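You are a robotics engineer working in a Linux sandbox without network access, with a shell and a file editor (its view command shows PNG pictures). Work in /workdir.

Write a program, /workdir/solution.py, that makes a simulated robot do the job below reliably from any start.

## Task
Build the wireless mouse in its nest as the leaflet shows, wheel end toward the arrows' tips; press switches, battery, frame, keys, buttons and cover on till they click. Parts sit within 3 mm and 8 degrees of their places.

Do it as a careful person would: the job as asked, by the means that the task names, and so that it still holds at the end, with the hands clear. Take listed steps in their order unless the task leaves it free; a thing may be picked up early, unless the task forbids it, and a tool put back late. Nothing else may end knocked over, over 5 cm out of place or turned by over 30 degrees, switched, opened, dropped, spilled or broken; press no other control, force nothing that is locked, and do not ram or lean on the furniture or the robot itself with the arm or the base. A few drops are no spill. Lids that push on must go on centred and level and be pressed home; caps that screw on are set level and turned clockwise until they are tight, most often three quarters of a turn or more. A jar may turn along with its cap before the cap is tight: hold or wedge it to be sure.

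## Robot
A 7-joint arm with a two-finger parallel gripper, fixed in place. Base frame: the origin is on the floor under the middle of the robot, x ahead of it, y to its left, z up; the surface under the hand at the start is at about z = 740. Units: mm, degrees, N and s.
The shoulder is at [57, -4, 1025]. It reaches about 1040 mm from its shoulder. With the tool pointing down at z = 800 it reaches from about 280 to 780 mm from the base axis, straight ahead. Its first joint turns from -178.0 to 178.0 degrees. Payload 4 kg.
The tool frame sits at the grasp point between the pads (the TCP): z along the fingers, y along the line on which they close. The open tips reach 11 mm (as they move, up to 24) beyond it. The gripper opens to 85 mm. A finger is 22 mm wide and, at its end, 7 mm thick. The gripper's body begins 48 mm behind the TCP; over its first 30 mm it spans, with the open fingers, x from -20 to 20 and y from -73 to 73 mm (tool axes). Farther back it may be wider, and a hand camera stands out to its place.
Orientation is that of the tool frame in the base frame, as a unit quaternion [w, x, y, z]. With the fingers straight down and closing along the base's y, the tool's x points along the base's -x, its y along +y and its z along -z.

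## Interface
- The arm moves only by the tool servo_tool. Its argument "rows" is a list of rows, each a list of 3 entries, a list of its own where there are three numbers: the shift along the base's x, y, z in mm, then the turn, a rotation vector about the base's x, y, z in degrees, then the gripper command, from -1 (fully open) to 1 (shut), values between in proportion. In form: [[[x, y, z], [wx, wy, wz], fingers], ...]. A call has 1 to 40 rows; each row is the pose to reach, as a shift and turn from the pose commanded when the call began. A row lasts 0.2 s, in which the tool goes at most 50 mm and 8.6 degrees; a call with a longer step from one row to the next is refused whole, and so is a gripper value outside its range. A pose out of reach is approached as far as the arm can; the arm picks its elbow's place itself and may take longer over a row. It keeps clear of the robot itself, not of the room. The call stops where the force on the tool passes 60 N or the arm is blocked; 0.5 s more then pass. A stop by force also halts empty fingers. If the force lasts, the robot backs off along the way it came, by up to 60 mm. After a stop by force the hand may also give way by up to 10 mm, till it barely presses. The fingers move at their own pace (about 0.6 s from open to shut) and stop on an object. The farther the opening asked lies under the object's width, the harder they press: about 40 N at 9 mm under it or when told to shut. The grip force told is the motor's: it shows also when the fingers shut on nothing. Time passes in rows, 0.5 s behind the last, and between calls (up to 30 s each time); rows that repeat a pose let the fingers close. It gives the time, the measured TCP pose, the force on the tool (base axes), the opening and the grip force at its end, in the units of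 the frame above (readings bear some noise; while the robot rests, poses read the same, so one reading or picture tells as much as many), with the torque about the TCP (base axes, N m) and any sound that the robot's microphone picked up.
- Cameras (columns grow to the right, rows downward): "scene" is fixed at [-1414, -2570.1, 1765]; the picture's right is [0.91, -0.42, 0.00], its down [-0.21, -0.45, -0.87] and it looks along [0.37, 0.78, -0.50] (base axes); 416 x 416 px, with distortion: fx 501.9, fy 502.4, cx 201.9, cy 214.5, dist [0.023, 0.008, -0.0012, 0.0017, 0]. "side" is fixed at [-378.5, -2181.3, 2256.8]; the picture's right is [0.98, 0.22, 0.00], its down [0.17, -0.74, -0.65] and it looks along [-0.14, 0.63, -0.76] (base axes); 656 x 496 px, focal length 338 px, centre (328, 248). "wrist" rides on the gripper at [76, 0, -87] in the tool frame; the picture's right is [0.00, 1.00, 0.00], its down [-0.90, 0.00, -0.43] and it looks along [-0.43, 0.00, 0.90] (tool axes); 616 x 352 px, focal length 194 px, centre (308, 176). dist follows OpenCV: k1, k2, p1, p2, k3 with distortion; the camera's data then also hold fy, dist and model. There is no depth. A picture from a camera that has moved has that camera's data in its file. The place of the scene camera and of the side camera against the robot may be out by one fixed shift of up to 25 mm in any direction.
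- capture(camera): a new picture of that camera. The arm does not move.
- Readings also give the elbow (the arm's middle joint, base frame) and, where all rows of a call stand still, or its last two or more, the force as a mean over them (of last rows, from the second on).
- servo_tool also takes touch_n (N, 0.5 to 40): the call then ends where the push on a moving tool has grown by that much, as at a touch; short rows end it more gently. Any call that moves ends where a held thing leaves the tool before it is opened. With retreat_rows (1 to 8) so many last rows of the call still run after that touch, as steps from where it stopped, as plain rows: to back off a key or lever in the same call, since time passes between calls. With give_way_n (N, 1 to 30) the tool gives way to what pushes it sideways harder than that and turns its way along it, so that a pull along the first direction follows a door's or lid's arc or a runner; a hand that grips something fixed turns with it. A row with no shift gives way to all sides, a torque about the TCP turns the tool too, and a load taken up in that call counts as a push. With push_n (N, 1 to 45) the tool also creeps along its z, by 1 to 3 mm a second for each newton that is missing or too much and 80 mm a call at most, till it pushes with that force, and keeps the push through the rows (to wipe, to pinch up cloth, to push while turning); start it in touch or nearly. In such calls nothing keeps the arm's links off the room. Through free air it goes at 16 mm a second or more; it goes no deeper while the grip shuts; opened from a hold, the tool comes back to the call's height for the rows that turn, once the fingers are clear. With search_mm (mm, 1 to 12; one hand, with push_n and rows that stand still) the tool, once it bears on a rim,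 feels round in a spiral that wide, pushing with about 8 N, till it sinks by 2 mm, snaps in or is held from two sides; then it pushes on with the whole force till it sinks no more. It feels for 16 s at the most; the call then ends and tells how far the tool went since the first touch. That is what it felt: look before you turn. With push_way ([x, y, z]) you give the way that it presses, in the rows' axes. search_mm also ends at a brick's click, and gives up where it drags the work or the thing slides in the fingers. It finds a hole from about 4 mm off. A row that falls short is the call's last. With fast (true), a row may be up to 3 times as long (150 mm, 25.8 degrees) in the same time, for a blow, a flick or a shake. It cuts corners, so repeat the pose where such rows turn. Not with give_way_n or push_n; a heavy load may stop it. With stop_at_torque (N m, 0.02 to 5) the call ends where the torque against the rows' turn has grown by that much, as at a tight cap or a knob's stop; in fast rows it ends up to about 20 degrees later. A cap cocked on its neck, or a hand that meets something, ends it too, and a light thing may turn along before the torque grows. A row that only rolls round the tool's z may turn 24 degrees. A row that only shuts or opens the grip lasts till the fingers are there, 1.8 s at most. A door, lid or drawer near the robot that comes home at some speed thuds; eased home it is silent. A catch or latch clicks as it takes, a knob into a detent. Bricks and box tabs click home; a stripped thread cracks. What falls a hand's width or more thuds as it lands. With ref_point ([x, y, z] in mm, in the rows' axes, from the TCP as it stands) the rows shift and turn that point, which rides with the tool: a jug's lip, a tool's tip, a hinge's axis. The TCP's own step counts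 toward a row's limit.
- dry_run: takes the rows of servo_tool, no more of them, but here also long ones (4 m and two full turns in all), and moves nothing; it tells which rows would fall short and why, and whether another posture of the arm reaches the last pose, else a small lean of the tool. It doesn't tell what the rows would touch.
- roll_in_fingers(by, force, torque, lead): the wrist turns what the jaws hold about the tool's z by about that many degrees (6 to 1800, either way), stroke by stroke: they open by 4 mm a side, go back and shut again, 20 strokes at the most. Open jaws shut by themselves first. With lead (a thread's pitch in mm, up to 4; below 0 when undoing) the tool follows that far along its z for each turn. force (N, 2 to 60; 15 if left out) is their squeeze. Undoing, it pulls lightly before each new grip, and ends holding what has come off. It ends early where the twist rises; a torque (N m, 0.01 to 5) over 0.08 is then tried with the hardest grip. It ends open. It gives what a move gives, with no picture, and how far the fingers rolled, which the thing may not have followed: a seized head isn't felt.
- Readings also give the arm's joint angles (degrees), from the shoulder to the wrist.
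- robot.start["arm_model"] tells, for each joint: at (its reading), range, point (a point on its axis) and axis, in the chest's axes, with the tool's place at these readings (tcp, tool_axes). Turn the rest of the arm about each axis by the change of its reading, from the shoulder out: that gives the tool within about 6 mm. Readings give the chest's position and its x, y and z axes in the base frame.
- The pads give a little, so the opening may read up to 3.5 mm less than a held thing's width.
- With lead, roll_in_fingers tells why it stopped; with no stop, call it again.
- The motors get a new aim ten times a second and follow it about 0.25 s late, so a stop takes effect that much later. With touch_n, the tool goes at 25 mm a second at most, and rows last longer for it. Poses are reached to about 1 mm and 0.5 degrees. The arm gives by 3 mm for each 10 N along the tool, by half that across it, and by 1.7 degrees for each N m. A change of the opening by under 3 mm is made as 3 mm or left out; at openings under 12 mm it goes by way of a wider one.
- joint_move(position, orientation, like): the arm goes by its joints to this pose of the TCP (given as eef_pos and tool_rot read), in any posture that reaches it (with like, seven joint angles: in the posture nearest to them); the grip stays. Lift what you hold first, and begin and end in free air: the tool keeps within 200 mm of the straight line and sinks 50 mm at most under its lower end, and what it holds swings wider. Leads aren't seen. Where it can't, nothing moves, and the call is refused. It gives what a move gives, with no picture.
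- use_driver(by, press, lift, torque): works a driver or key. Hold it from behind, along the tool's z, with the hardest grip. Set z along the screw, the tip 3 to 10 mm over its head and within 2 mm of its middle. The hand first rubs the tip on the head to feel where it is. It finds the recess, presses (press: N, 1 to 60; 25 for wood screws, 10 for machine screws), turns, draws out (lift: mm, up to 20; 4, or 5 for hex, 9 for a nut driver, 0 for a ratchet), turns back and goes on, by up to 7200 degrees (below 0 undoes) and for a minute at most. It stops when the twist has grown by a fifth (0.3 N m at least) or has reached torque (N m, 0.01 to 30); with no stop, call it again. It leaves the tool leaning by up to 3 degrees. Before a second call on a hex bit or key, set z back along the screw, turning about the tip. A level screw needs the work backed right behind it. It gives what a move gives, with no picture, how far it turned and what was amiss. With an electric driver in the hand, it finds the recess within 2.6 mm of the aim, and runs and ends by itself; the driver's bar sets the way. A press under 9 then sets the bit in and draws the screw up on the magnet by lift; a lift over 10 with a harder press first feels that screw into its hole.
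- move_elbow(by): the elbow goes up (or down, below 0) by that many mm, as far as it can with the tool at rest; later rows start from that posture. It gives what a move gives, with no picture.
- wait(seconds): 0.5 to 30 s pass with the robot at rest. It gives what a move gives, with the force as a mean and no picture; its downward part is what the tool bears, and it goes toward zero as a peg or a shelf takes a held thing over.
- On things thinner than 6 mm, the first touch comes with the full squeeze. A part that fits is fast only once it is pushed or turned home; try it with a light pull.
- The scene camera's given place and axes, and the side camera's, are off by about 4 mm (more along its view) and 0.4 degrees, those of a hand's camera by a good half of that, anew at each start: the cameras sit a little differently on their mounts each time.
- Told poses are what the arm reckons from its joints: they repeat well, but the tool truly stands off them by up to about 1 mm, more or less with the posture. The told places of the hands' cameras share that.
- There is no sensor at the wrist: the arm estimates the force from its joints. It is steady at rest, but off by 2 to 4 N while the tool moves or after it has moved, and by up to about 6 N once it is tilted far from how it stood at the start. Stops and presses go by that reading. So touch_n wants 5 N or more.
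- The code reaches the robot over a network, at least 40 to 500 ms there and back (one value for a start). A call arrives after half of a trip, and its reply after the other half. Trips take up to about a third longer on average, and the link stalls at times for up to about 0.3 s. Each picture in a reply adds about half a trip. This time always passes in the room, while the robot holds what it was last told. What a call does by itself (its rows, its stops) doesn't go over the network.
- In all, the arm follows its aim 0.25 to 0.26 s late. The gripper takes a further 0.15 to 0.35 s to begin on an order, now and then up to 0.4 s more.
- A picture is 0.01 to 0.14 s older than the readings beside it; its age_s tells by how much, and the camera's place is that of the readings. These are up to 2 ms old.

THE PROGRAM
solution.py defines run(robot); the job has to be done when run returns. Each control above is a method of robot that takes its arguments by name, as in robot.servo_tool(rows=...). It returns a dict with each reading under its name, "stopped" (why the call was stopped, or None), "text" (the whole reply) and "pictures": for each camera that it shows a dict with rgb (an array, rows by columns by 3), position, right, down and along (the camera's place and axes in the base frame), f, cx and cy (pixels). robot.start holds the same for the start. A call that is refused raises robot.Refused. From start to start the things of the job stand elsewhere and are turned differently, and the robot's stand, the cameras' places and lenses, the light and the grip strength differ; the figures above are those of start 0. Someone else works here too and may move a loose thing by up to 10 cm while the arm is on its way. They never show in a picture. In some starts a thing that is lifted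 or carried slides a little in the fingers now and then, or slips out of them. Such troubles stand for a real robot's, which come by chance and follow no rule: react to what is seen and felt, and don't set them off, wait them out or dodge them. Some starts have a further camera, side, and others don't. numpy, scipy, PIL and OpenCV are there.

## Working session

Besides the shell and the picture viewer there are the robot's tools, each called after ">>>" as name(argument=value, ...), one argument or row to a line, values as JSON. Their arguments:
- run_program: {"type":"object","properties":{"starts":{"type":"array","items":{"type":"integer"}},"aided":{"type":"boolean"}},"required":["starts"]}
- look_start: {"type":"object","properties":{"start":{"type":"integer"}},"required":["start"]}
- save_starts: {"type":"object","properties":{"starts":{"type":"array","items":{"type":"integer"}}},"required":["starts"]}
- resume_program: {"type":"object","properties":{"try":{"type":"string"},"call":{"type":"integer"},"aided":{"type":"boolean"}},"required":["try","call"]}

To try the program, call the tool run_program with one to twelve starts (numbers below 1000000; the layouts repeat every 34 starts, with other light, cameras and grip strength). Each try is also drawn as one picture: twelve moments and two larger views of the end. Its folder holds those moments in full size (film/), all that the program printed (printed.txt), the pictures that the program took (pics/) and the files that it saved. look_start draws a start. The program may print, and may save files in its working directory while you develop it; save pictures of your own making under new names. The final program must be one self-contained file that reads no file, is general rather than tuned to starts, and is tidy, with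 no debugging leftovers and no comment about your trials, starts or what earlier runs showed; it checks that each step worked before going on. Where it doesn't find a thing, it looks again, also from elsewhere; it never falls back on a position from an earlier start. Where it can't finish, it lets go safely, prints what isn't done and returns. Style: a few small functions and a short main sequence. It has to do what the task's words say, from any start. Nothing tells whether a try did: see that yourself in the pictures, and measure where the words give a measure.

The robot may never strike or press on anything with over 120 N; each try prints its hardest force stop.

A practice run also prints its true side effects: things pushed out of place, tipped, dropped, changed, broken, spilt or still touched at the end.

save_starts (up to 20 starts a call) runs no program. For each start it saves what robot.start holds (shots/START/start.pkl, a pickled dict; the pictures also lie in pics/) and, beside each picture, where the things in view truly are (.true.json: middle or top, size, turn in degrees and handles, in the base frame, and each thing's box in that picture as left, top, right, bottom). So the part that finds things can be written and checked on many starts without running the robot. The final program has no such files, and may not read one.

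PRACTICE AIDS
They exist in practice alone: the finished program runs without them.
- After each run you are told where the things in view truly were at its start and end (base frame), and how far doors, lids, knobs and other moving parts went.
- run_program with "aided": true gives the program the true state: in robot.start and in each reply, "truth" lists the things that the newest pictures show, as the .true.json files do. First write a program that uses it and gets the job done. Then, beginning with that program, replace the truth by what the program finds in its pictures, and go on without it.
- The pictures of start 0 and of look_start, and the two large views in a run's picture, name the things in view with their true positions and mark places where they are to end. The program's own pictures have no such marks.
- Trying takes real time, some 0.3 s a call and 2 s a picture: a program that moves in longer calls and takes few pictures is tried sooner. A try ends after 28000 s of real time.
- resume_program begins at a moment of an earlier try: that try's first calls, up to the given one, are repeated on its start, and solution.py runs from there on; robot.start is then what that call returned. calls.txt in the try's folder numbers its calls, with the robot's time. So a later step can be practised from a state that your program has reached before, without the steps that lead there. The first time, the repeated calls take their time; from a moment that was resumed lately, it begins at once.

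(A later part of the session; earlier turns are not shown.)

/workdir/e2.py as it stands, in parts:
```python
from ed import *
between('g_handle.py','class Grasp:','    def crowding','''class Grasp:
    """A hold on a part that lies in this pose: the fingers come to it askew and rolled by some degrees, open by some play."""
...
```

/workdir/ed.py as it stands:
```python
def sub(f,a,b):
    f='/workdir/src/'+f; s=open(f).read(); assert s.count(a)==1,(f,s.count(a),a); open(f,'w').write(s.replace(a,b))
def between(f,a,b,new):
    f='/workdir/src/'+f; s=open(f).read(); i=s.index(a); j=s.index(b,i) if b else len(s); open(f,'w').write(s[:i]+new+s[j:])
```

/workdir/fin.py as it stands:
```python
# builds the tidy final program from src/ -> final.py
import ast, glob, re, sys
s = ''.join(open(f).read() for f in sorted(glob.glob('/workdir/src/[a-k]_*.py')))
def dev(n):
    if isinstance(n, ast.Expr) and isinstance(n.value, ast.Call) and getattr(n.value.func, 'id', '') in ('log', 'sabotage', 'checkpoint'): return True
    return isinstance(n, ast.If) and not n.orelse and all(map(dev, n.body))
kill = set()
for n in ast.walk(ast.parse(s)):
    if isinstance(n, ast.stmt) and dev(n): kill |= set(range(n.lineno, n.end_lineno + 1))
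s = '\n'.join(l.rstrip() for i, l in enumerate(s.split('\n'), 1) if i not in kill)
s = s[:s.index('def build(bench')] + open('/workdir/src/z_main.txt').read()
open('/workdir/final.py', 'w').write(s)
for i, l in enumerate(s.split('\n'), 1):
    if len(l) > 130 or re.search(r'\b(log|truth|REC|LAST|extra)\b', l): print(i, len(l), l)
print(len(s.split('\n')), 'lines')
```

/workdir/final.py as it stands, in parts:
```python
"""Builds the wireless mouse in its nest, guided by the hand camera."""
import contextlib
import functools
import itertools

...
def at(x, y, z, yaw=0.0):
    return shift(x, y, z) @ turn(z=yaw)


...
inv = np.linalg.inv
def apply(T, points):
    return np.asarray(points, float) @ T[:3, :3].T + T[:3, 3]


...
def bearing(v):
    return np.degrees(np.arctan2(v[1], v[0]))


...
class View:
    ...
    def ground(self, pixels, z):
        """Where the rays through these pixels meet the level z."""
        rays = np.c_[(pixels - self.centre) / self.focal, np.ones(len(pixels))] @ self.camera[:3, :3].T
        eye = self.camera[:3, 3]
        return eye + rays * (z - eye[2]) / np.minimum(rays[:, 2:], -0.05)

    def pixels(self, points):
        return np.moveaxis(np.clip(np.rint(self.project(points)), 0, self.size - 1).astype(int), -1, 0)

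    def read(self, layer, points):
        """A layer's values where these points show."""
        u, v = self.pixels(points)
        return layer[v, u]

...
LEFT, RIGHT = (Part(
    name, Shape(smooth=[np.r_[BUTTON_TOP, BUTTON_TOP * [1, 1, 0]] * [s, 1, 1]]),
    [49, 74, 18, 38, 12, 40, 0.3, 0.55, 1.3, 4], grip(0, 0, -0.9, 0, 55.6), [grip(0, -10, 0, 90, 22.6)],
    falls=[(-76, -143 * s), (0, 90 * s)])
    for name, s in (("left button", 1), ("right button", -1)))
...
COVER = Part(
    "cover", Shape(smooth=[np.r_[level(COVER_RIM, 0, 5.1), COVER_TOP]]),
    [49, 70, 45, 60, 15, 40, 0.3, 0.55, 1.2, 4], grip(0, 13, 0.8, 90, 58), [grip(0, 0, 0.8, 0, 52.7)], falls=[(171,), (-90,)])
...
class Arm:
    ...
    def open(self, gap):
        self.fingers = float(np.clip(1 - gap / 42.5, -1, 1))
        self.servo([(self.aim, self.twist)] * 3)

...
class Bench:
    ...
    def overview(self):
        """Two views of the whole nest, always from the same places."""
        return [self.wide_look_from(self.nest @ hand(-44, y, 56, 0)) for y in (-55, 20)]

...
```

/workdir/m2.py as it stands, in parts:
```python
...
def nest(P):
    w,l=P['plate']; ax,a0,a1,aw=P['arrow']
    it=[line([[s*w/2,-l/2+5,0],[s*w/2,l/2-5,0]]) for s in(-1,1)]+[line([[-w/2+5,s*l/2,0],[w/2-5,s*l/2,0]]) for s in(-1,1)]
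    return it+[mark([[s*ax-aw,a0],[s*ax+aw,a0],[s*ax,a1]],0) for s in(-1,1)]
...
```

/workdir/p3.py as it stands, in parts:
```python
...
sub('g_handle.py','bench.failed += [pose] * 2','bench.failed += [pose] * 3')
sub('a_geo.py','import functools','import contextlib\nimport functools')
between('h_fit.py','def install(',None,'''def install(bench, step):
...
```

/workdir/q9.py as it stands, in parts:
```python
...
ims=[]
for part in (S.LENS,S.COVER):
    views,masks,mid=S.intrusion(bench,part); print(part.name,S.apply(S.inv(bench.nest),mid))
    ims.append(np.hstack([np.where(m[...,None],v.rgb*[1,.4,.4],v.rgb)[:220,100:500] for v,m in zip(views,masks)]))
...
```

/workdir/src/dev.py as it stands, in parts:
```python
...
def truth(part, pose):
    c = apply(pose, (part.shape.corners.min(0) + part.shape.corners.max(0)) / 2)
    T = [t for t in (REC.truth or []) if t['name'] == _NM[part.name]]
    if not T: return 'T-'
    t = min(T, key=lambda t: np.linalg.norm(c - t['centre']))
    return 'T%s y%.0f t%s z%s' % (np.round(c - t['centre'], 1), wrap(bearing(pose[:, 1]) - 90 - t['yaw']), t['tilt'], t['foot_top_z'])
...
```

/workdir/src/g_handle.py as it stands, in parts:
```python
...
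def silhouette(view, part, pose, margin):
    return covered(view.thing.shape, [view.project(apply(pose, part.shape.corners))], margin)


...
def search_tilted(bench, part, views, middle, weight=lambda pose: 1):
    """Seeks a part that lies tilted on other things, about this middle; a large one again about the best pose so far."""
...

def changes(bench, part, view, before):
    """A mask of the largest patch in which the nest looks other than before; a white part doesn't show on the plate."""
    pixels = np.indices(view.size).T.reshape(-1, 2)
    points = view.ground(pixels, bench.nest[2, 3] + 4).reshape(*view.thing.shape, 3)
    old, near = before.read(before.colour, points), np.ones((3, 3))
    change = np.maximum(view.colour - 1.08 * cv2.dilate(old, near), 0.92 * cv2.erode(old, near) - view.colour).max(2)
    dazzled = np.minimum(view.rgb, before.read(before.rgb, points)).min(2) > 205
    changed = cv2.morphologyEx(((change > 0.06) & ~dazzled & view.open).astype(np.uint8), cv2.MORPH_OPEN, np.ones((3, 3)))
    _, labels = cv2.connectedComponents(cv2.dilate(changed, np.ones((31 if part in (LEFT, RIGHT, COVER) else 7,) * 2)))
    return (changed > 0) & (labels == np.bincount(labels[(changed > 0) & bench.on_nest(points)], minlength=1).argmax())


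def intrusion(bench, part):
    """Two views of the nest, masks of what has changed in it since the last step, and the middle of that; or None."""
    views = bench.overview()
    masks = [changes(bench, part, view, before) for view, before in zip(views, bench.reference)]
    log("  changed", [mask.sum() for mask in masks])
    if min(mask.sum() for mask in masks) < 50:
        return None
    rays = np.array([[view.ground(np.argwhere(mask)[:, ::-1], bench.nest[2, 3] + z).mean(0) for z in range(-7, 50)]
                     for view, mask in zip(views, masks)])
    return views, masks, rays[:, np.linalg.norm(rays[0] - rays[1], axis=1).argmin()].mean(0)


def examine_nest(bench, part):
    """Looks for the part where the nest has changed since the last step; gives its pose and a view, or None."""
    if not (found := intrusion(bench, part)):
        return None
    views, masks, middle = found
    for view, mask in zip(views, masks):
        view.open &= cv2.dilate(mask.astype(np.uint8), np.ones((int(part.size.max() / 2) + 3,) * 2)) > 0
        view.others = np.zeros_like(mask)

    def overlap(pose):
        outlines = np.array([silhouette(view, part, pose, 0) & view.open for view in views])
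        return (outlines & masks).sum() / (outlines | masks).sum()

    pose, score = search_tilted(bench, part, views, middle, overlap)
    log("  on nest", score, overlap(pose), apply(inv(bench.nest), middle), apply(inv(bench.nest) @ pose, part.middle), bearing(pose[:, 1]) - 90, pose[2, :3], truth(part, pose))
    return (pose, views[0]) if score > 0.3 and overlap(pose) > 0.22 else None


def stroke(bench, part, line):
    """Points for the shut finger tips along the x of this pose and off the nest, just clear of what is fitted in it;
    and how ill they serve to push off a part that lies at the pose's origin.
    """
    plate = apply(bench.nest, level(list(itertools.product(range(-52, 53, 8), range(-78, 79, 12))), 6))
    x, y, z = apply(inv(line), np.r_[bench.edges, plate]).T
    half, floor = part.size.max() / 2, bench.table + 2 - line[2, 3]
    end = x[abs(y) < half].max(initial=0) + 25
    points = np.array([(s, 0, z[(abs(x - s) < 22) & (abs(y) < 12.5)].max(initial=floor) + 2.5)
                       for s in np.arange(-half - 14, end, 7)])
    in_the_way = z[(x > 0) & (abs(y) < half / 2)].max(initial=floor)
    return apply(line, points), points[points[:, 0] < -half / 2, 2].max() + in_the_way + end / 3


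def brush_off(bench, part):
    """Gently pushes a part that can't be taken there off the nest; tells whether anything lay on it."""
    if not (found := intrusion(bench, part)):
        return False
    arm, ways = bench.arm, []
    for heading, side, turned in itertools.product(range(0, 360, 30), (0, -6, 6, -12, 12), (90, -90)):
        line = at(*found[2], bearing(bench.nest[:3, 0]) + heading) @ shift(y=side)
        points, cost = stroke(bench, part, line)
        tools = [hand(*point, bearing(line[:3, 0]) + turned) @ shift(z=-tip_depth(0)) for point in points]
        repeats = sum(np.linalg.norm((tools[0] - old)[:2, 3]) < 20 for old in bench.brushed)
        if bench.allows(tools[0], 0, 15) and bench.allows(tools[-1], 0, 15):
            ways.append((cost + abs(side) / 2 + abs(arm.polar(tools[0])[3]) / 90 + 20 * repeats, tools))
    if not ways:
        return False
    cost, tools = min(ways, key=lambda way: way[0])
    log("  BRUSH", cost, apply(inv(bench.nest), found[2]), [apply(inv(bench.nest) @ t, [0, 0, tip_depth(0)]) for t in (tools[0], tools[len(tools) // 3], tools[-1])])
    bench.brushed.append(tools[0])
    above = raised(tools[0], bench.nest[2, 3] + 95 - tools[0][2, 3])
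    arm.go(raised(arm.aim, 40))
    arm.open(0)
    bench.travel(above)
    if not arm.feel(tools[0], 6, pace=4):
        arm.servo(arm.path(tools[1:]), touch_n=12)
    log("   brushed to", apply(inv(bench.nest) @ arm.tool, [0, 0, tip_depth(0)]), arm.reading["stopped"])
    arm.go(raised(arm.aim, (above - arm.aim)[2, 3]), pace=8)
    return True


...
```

```bash
cd /workdir && cat src/f_bench.py; cat chk.sh; cat ev.py
```

```text
# ---------------------------------------------------------------- the bench

CELL = 4
CELLS = np.stack(np.meshgrid(np.arange(-100, 1200, CELL), np.arange(-1000, 1100, CELL), indexing="ij"), -1)
BERTH = 35      # how far the hand keeps from tall things wherever it can


def cell(layer, points):
    """A map's values at these points."""
    index = np.clip(np.rint((points[..., :2] - CELLS[0, 0]) / CELL).astype(int), 0, np.array(layer.shape) - 1)
    return layer[index[..., 0], index[..., 1]]


def room(blocked):
    """How far each cell is from a blocked one."""
    return CELL * cv2.distanceTransform((~blocked).astype(np.uint8), cv2.DIST_L2, 5)


def large_patches(cells):
    """Those of the cells that lie in a square of them, turned any way, that is wider than the nest."""
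    corners = [apply(at(25, 25, 0, angle), level(rect(0, 0, 30, 30), 0))[:, :2] for angle in range(0, 90, 6)]
    squares = [covered((51, 51), [square], 0).astype(np.uint8) for square in corners]
    return np.any([cv2.morphologyEx(cells.astype(np.uint8), cv2.MORPH_OPEN, square) for square in squares], 0)


def spot_nest(view, z):
    """The nest's rough pose, from its two orange arrows on a light plate; None if it doesn't show."""
    red, green, blue = np.moveaxis(view.rgb, -1, 0)
    orange = (red > 1.22 * blue) & (red > 1.12 * green) & (red > 90)
    _, _, stats, middles = cv2.connectedComponentsWithStats(orange.astype(np.uint8))
    arrows = view.ground(middles[1:][stats[1:, 4] >= 3], z)
    inside = level(list(itertools.product(np.linspace(-44, 44, 5), np.linspace(-70, 70, 7))), 0)
    beside = level([(x, y) for x in range(-60, 61, 20) for y in range(-88, 89, 22) if abs(x) == 60 or abs(y) == 88], 0)
    best, nest = 0.6, None
    for a, b in itertools.permutations(arrows, 2):
        if abs(np.linalg.norm(b - a) - 82) < 6:
            pose = at(*(a + b) / 2, bearing(b - a)) @ shift(y=-30.7)
            light = view.read(view.thing & (view.rgb.min(2) > 80), apply(pose, inside)).mean()
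            merit = light * (1 - view.read(view.thing, apply(pose, beside)).mean())
            if merit > best:
                best, nest = merit, pose
    return nest


class Bench:
    """What is known of the table: the nest, where parts were seen, what is bare, and what has been fitted."""

    def __init__(self, arm):
        self.arm, self.table = arm, 740.2
        self.bare = np.zeros(CELLS.shape[:2], bool)
        self.ever_bare = self.bare.copy()
        self.sightings = []     # (middle, size and colour) of things on the mat
        self.left = []          # (part, point) where the hand has put one down or lost one
        self.failed = []        # poses of the tool in which it didn't get hold of a part
        self.brushed = []       # poses from which it has tried to push a part off the nest
        self.fitted = []        # the steps that are done
        self.headroom, self.away = np.full(self.bare.shape, np.inf), np.zeros(3)
        self.nest, self.reference, self.edges = np.eye(4), None, None

    def look(self):
        """Takes a picture and brings the map and the sightings up to date."""
        view, points = self.arm.view(), self.points()
        shown = view.read(view.open, points) & (view.slant(points) < 1.25)
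        bare = ~view.read(view.thing, points)
        self.bare[shown] = bare[shown]
        self.ever_bare |= shown & bare
        nest = [] if self.edges is None else [np.r_[self.edges, apply(self.nest, NEST.corners - [0, 0, 10])]]
        view.loose = view.thing & ~covered(view.thing.shape, map(view.project, nest), 1)
        view.things = [(middle, signs) for middle, signs in view.blobs(self.table + 6) if kinds(signs)]
        crowded = cv2.dilate((view.thing | ~view.open).astype(np.uint8), np.ones((9, 9))) > 0
        self.sightings = [(middle, signs) for middle, signs in self.sightings if view.read(crowded, middle)
                          and all(np.linalg.norm(middle - new) > 15 for new, _ in view.things)] + view.things
        return view

    def points(self):
        return np.dstack([CELLS, np.full(self.bare.shape, self.table)])

    def find_nest(self, first):
        """Finds the nest in the picture of the start, or else from high over the table."""
        arm, nest = self.arm, None
        if first:
            nest = spot_nest(arm.view(arm.robot.start["pictures"]["wrist"]), self.table + 10)
        else:
            arm.go(raised(arm.aim, max(0, self.table + 150 - arm.aim[2, 3])))
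        arm.swing(arm.unpolar(430, 0, self.table + 300))
        for radius, angle in itertools.product((520, 600), (0, 45, -45, 22, -22)):
            if nest is None:
                arm.go(arm.unpolar(radius, angle, self.table + 300))
                nest = spot_nest(arm.view(), self.table + 10)
        if nest is None:
            raise Trouble("the nest wasn't found")
        self.nest = nest

    def survey(self, turned=0):
        """Looks the table over in three arcs, and learns where tall things stand."""
        arm = self.arm
        radius, angle = arm.polar(self.nest)[:2]
        arcs = ((360, 12, (-51, -17, 17, 51)), (490, 12, (50, 25, 0, -25, -50)),
                (np.clip(radius + 50, 580, 660), 22, (-42, -21, 0, 21, 42)))
        for reach, lean, angles in arcs:
            for side in angles:
                self.look_from(arm.unpolar(reach, angle + side + turned, self.table + 210, 0, 0, lean, 0))
        self.find_leaflets()

    def find_leaflets(self):
        """Takes large patches of the map that were never seen bare for leaflets; finds which way the nest's own one leans."""
        behind = apply(inv(self.nest), self.points())[..., 1] > -100
        self.headroom = room(large_patches(binary_fill_holes(~self.ever_bare & behind)))
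        left, right = cell(self.headroom, apply(self.nest, [(-120, 60, 0), (120, 60, 0)]))
        self.away = apply(turn(z=np.clip(bearing([240, right - left]), -15, 15)), self.nest[:3, 1])

    def calibrate(self):
        """Finds how the camera sits on the tool, and the nest's exact pose, from views all round the nest."""
        arm, views = self.arm, []
        for heading, back, height in ((0, 50, 55), (90, 25, 80), (90, 70, 48), (180, 50, 55), (260, 25, 80), (260, 55, 48)):
            self.travel(self.nest @ turn(z=heading) @ hand(-back, 0, height, 0))
            views.append(arm.view())

        def scene(nest, values):
            mount = MOUNT @ shift(*values[6:9]) @ turn(*values[9:])
            return [(view, view.tool @ mount, shape, pose, ()) for view in views
                    for shape, pose in ((NEST, nudged(nest, values)), (view.fingers, view.tool))]

        guesses = [self.nest] + [nest for view in views if (nest := spot_nest(view, self.table + 10)) is not None]
        spread, reaches = [20, 20, 0.3, 0.01, 0.01, 20, 5, 5, 8, 1, 1, 1], (12, 9, 7, 5, 3, 2, 1.5, 1.25, 1.25)
        fits = [(nest, *align(functools.partial(scene, nest), spread, reaches)) for nest in guesses]
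        nest, values, score = max(fits, key=lambda found: found[2])
        if score < 0.5:
            raise Trouble("the camera couldn't be calibrated on the nest")
        arm.mount, self.nest = MOUNT @ shift(*values[6:9]) @ turn(*values[9:]), nudged(nest, values)
        self.table = self.nest[2, 3] - 10
        log("calib", values, score, self.nest[:3, 3])

    def clearances(self, pose, gap=None):
        """How far the hand's balls and the held part are from the leaflets, which lean away by 1 in 2, in this pose."""
        arm = self.arm
        balls, radii = hand_balls(arm.gap if gap is None else gap)
        if arm.part:
            balls, radii = np.r_[balls, [apply(arm.held, arm.part.middle)]], np.r_[radii, arm.part.size.max() / 2]
        balls = apply(pose, balls)
        return cell(self.headroom, balls - 0.5 * (balls[:, 2:] - self.table - 14) * self.away) - 1.12 * radii

    def tightness(self, pose, gap=None):
        """How much the hand, in this pose, lacks of its berth."""
        return np.linalg.norm(np.maximum(BERTH - self.clearances(pose, gap), 0))

    def allows(self, pose, gap=85, margin=6):
        """Whether the hand, open so wide, can come down to this pose."""
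        return all(self.arm.reaches(p) and self.clearances(p, gap).min() > margin for p in (pose, raised(pose, 40)))

    def way_out(self, pose, height):
        """From this pose up to the height, then in small steps to where the hand has its berth."""
        poses = [raised(pose, max(0, height - pose[2, 3]))]
        while self.tightness(poses[-1]) and len(poses) < 15:
            steps = [shift(*apply(turn(z=angle), [8, 0, 2])) @ poses[-1] for angle in range(0, 360, 20)]
            poses.append(min(filter(self.arm.reaches, steps), key=self.tightness, default=poses[-1]))
        return poses

    def way_round(self, start, end):
        """Poses that lead from the start to the end, drawn back from the leaflet as far as need be."""
        arm = self.arm
        margin = min(BERTH, *self.clearances(start), *self.clearances(end)) * 0.75
        for back in (0, 40, 80, 140, 220):
            drawn = [shift(*-back * self.away) @ pose for pose in (start, end)]
            poses = [start, *filter(arm.reaches, drawn if back else []), end]
            if all(self.clearances(pose).min() > max(margin, 0) for pose, _ in arm.path(poses, 20)):
                return poses
        raise Trouble("there is no clear way")

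    def travel(self, goal):
        """Moves to the goal over the things on the table, and slowly where it is near the leaflet."""
        arm = self.arm
        below = tip_depth(arm.gap) + (12 if arm.part else 0)
        height = max(self.table + 48 + below, min(arm.aim[2, 3], goal[2, 3]))
        if self.tightness(arm.aim):
            arm.go(*self.way_out(arm.aim, height), pace=10)
        arm.unwind(self.table + 250)
        end, *way_in = self.way_out(goal, height)[::-1]
        way = self.way_round(raised(arm.aim, max(0, height - arm.aim[2, 3])), end)
        arm.go(*way, *([] if way_in else [goal]), pace=32 if arm.part else 45)
        if way_in:
            arm.go(*way_in, goal, pace=10)

    def look_from(self, pose):
        self.travel(pose)
        return self.look()

    def wide_look_from(self, pose):
        """A view with the fingers out of the way; they open only where there is room for it."""
        if self.arm.gap < 80:
            if self.tightness(self.arm.aim, 85):
                self.travel(pose)
            self.arm.open(85)
        return self.look_from(pose)

    def overview(self):
        """Two views of the whole nest, always from the same places."""
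        return [self.wide_look_from(self.nest @ hand(-44, y, 56, 0)) for y in (-55, 20)]

    def remember(self, views):
        """Keeps what the nest looks like now, and where the edges of the things in it run."""
        self.reference, self.edges = views, np.vstack([apply(pose, shape.points) for shape, pose in self.bodies()])

    def spare_clicks(self):
        """How many clicks more have been heard than the fitted parts account for."""
        return self.arm.clicks - sum(step.press is not None for step in self.fitted)

    def on_nest(self, points):
        return (abs(apply(inv(self.nest), points))[..., :2] < [50, 76]).all(-1)

    def bodies(self, nest=None):
        """The shapes and poses of the nest and of what is fitted in it."""
        nest = self.nest if nest is None else nest
        return [(NEST, nest)] + [(step.part.shape, nest @ step.place) for step in self.fitted]


def kinds(signs):
    return [part for part in PARTS if part.resembles(signs)]
#!/bin/bash
# ./chk.sh NNN unlisted-leaflet-starts...  -> v/all.png (end views, inner views, leaflet diffs)
cd /workdir; n=$1; shift; python endm.py $n; python inner.py $n; python lfd.py $n $@; python - $n $# <<'F'
import sys
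from PIL import Image
a=Image.open('v/end_%s.png'%sys.argv[1]); b=Image.open('v/inner.png'); c=Image.open('v/lfd.png'); k=int(sys.argv[2])
M=Image.new('RGB',(1800,800+200*((k+2)//3)))
for i in range(12):
    M.paste(a.crop((600*(i%3)+300,300*(i//3)+45,600*(i%3)+600,300*(i//3)+245)),(300*(i%6),200*(i//6)))
    M.paste(b.crop((440*(i%4),290*(i//4),440*(i%4+1),290*(i//4+1))).resize((300,200),Image.LANCZOS),(300*(i%6),400+200*(i//6)))
for i in range(k):
    for j in (0,1): M.paste(c.crop((500+400*j,400*i,800+400*j,400*i+200)),(600*(i%3)+300*j,800+200*(i//3)))
M.save('v/all.png')
F
# timeline of an unaided run from its camera places: O = overview, H = hover over the mouse (place, in the nest's frame), . = elsewhere
import glob,json,os,sys,numpy as np
for d in sorted(glob.glob('runs/'+sys.argv[1]+'*')):
    calls=[l.split() for l in open(d+'/calls.txt')]
    caps=[c for c in calls if c[-1]=='capture']
    ps=sorted(glob.glob(d+'/pics/*_wrist.png'),key=lambda p:int(os.path.basename(p).split('_')[0]))[1:]
    J=[json.load(open(p[:-3]+'json')) for p in ps]; P=np.array([j['position'] for j in J]); A=np.array([j['along'] for j in J])
    G=P+A*((750-P[:,2])/A[:,2])[:,None]
    cnt=(np.linalg.norm(P[:,None]-P[None],axis=2)<3).sum(1); kk=max(j for j in range(1,len(P)) if cnt[j]>8 and cnt[j-1]>8 and 60<np.linalg.norm(P[j]-P[j-1])<90); o1,o2=P[kk-1],P[kk]; y=(o2-o1)[:2]; y/=np.linalg.norm(y); x=np.array([y[1],-y[0]]); n=o1[:2]+55*y-x*(75.7-44)
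    s=''; k0=None
    for k,c in enumerate(caps):
        if np.linalg.norm(P[k]-o1)<3: s+='O'; k0=k0 or k
        elif np.linalg.norm(P[k]-o2)<3 or k0 is None: pass
        elif np.linalg.norm(G[k,:2]-n)<55 and A[k,2]<-.88 and k+1<len(caps) and int(caps[k+1][0])-int(c[0])>6 and abs(P[k,2]-900)<16:
            i=int(c[0]); ts=[float(q[1]) for q in calls[i-1:int(caps[k+1][0])]]; dt=np.diff(ts)
            s+='H'+('!%d'%dt[:16].max() if dt[:16].max()>5.2 else '')
        else: s+='.'
    print(d[5:],s)
```

```bash
cd /workdir && cp -r src bak/src_067 && python - <<'E'
from ed import *
sub('g_handle.py','''def changes(bench, part, view, before):
    """A mask of the largest patch in which the nest looks other than before; a white part doesn't show on the plate."""''','''def changes(bench, view, before, join):
    """A mask of the largest patch in which the nest looks other than before, across gaps of so many pixels."""''')
sub('g_handle.py','np.ones((31 if part in (LEFT, RIGHT, COVER) else 7,) * 2)','np.ones((join, join))')
between('g_handle.py','def intrusion(bench, part):','def stroke(','''def intrusion(bench, views, join=7):
    """Masks of what has changed in these two views of the nest since the last step, and the middle of that; or None."""
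    masks = [changes(bench, view, before, join) for view, before in zip(views, bench.reference)]
    log("  changed", [mask.sum() for mask in masks])
    if min(mask.sum() for mask in masks) < 50:
        return None
    rays = np.array([[view.ground(np.argwhere(mask)[:, ::-1], bench.nest[2, 3] + z).mean(0) for z in range(-7, 50)]
                     for view, mask in zip(views, masks)])
    return masks, rays[:, np.linalg.norm(rays[0] - rays[1], axis=1).argmin()].mean(0)


def fit_to_changes(bench, part, views, masks, middle):
    """The part's pose, if it accounts for these changed patches, and a view of it; or None."""
    views = [copy.copy(view) for view in views]
    for view, mask in zip(views, masks):
        view.open = view.open & (cv2.dilate(mask.astype(np.uint8), np.ones((int(part.size.max() / 2) + 3,) * 2)) > 0)
        view.others = np.zeros_like(mask)

    def overlap(pose):
        outlines = np.array([silhouette(view, part, pose, 0) & view.open for view in views])
        return (outlines & masks).sum() / (outlines | masks).sum()

    pose, score = search_tilted(bench, part, views, middle, overlap)
    log("  on nest", score, overlap(pose), apply(inv(bench.nest), middle), apply(inv(bench.nest) @ pose, part.middle), bearing(pose[:, 1]) - 90, pose[2, :3], truth(part, pose))
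    return (pose, views[0]) if score > 0.3 and overlap(pose) > 0.22 else None


def examine_nest(bench, part):
    """Looks for the part where the nest has changed; gives its pose and a view, or None.

    A white part doesn't show where it lies over the plate, so its patch may be in pieces.
    """
    views = bench.overview()
    for join in (7, 31) if part in (LEFT, RIGHT, COVER) else (7,):
        if (patches := intrusion(bench, views, join)) and (found := fit_to_changes(bench, part, views, *patches)):
            return found
    return None


''')
sub('g_handle.py','''    if not (found := intrusion(bench, part)):
        return False''','''    if not (patches := intrusion(bench, bench.overview())):
        return False''')
sub('g_handle.py','line = at(*found[2],','line = at(*patches[1],')
sub('g_handle.py','apply(inv(bench.nest), found[2]), [apply','apply(inv(bench.nest), patches[1]), [apply')
sub('a_geo.py','import contextlib\n','import contextlib\nimport copy\n')
E
python fin.py
sed -i 's/for part in (S.LENS,S.COVER):/for join in (7,31):/; s/views,masks,mid=S.intrusion(bench,part); print(part.name,/views=V; masks,mid=S.intrusion(bench,V,join); print(join,/' q9.py; time python q9.py; grep -n "cached_property" -A1 src/c_view.py; diff bak/final_d.py final.py | grep -c '^[<>]'
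```

```text
1600 lines
7 [ 21.8 -36.9   9. ]
31 [ 40.9 -36.2  14. ]
114.42980766296387
[604.4 305.4 769.5] [-0.5 -0.3  0.8]
75:    @functools.cached_property
76-    def edginess(self):
101
real	1m56.584s
user	1m57.008s
sys	0m0.418s
```

```bash
cd /workdir && python -m pyflakes final.py 2>/dev/null; python -c "import ast;ast.parse(open('final.py').read())" && cp final.py solution.py && cp final.py bak/final_e.py; diff bak/final_d.py final.py
```

```text
2a3
> import copy
713a715
>         self.brushed = []       # poses from which it has tried to push a part off the nest
880a883
> CREAM = 17      # the hue under which a pale thing is a stand, and no part
909c912
<     """Whether a brightly coloured part's own colour, or the wheel's dark tread, shows where it would be in this pose."""
---
>     """Whether the part's own colour, or the wheel's dark tread, shows where it would be in this pose."""
910a914,915
>     if len(u) < 10:
>         return False
912,913c917,919
<         return np.sum(view.colour[v, u, 1] < 0.7) > 0.2 * len(u)
<     return part.signs[0, 3, 1] < 1 or len(u) > 9 and part.resembles(view.signs(u, v, pose[2, 3] + 6))
---
>         return np.mean(view.colour[v, u, 1] < 0.7) > 0.2
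>     signs, pale = view.signs(u, v, pose[2, 3] + 6), part.signs[0, 3, 1] < 1
>     return part is BOARD or (signs[2] > CREAM if pale else part.resembles(signs))
963c969,970
<     disturbed = part.rests[1:] and any(kind is part and np.linalg.norm(point - left) < 110 for kind, left in bench.left)
---
>     reach = np.inf if part.large and cell(bench.ever_bare, point) else 110
>     disturbed = part.rests[1:] and any(kind is part and np.linalg.norm(point - left) < reach for kind, left in bench.left)
972c979
<         if reason == "new" and part.large and score < 0.4 and len(points) > 150:
---
>         if reason == "new" and part.large and score < 0.55 and len(points) > 150:
1009,1010c1016,1017
< def changes(bench, view, before):
<     """A mask of the largest patch in which the nest looks other than before."""
---
> def changes(bench, view, before, join):
>     """A mask of the largest patch in which the nest looks other than before, across gaps of so many pixels."""
1017c1024
<     _, labels = cv2.connectedComponents(cv2.dilate(changed, np.ones((7, 7))))
---
>     _, labels = cv2.connectedComponents(cv2.dilate(changed, np.ones((join, join))))
1021,1024c1028,1030
< def examine_nest(bench, part):
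<     """Looks for the part where the nest has changed since the last step; gives its pose and a view, or None."""
<     views = bench.overview()
<     masks = [changes(bench, view, before) for view, before in zip(views, bench.reference)]
---
> def intrusion(bench, views, join=7):
>     """Masks of what has changed in these two views of the nest since the last step, and the middle of that; or None."""
>     masks = [changes(bench, view, before, join) for view, before in zip(views, bench.reference)]
1029c1035,1040
<     middle = rays[:, np.linalg.norm(rays[0] - rays[1], axis=1).argmin()].mean(0)
---
>     return masks, rays[:, np.linalg.norm(rays[0] - rays[1], axis=1).argmin()].mean(0)
> 
> 
> def fit_to_changes(bench, part, views, masks, middle):
>     """The part's pose, if it accounts for these changed patches, and a view of it; or None."""
>     views = [copy.copy(view) for view in views]
1031c1042
<         view.open &= cv2.dilate(mask.astype(np.uint8), np.ones((int(part.size.max() / 2) + 3,) * 2)) > 0
---
>         view.open = view.open & (cv2.dilate(mask.astype(np.uint8), np.ones((int(part.size.max() / 2) + 3,) * 2)) > 0)
1041a1053,1104
> def examine_nest(bench, part):
>     """Looks for the part where the nest has changed; gives its pose and a view, or None.
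> 
>     A white part doesn't show where it lies over the plate, so its patch may be in pieces.
>     """
>     views = bench.overview()
>     for join in (7, 31) if part in (LEFT, RIGHT, COVER) else (7,):
>         if (patches := intrusion(bench, views, join)) and (found := fit_to_changes(bench, part, views, *patches)):
>             return found
>     return None
> 
> 
> def stroke(bench, part, line):
>     """Points for the shut finger tips along the x of this pose and off the nest, just clear of what is fitted in it;
>     and how ill they serve to push off a part that lies at the pose's origin.
>     """
>     plate = apply(bench.nest, level(list(itertools.product(range(-52, 53, 8), range(-78, 79, 12))), 6))
>     x, y, z = apply(inv(line), np.r_[bench.edges, plate]).T
>     half, floor = part.size.max() / 2, bench.table + 2 - line[2, 3]
>     end = x[abs(y) < half].max(initial=0) + 25
>     points = np.array([(s, 0, z[(abs(x - s) < 22) & (abs(y) < 12.5)].max(initial=floor) + 2.5)
>                        for s in np.arange(-half - 14, end, 7)])
>     in_the_way = z[(x > 0) & (abs(y) < half / 2)].max(initial=floor)
>     return apply(line, points), points[points[:, 0] < -half / 2, 2].max() + in_the_way + end / 3
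> 
> 
> def brush_off(bench, part):
>     """Gently pushes a part that can't be taken there off the nest; tells whether anything lay on it."""
>     if not (patches := intrusion(bench, bench.overview())):
>         return False
>     arm, ways = bench.arm, []
>     for heading, side, turned in itertools.product(range(0, 360, 30), (0, -6, 6, -12, 12), (90, -90)):
>         line = at(*patches[1], bearing(bench.nest[:3, 0]) + heading) @ shift(y=side)
>         points, cost = stroke(bench, part, line)
>         tools = [hand(*point, bearing(line[:3, 0]) + turned) @ shift(z=-tip_depth(0)) for point in points]
>         repeats = sum(np.linalg.norm((tools[0] - old)[:2, 3]) < 20 for old in bench.brushed)
>         if bench.allows(tools[0], 0, 15) and bench.allows(tools[-1], 0, 15):
>             ways.append((cost + abs(side) / 2 + abs(arm.polar(tools[0])[3]) / 90 + 20 * repeats, tools))
>     if not ways:
>         return False
>     cost, tools = min(ways, key=lambda way: way[0])
>     bench.brushed.append(tools[0])
>     above = raised(tools[0], bench.nest[2, 3] + 95 - tools[0][2, 3])
>     arm.go(raised(arm.aim, 40))
>     arm.open(0)
>     bench.travel(above)
>     if not arm.feel(tools[0], 6, pace=4):
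>         arm.servo(arm.path(tools[1:]), touch_n=12)
>     arm.go(raised(arm.aim, (above - arm.aim)[2, 3]), pace=8)
>     return True
> 
> 
1066a1130,1131
>     if len(bench.brushed) < 2 * PATIENCE and brush_off(bench, part):
>         raise Trouble("it lay askew on the nest")
1465c1530,1534
<         take(bench, easiest(bench, view, part, pose, moving_holds(part, pose, 30), range(-45, 46, 15)), view)
---
>         grasp = easiest(bench, view, part, pose, moving_holds(part, pose, 30), range(-45, 46, 15))
>         misses = sum(bench.on_nest(tool[:3, 3]) for tool in bench.failed) - len(bench.brushed)
>         if part.large and (not grasp or misses > 2 * PATIENCE) and brush_off(bench, part):
>             raise Trouble("it lay askew on the nest")
>         take(bench, grasp, view)
1471c1540
<     bench.failed = []
---
>     bench.failed, bench.brushed = [], []
```

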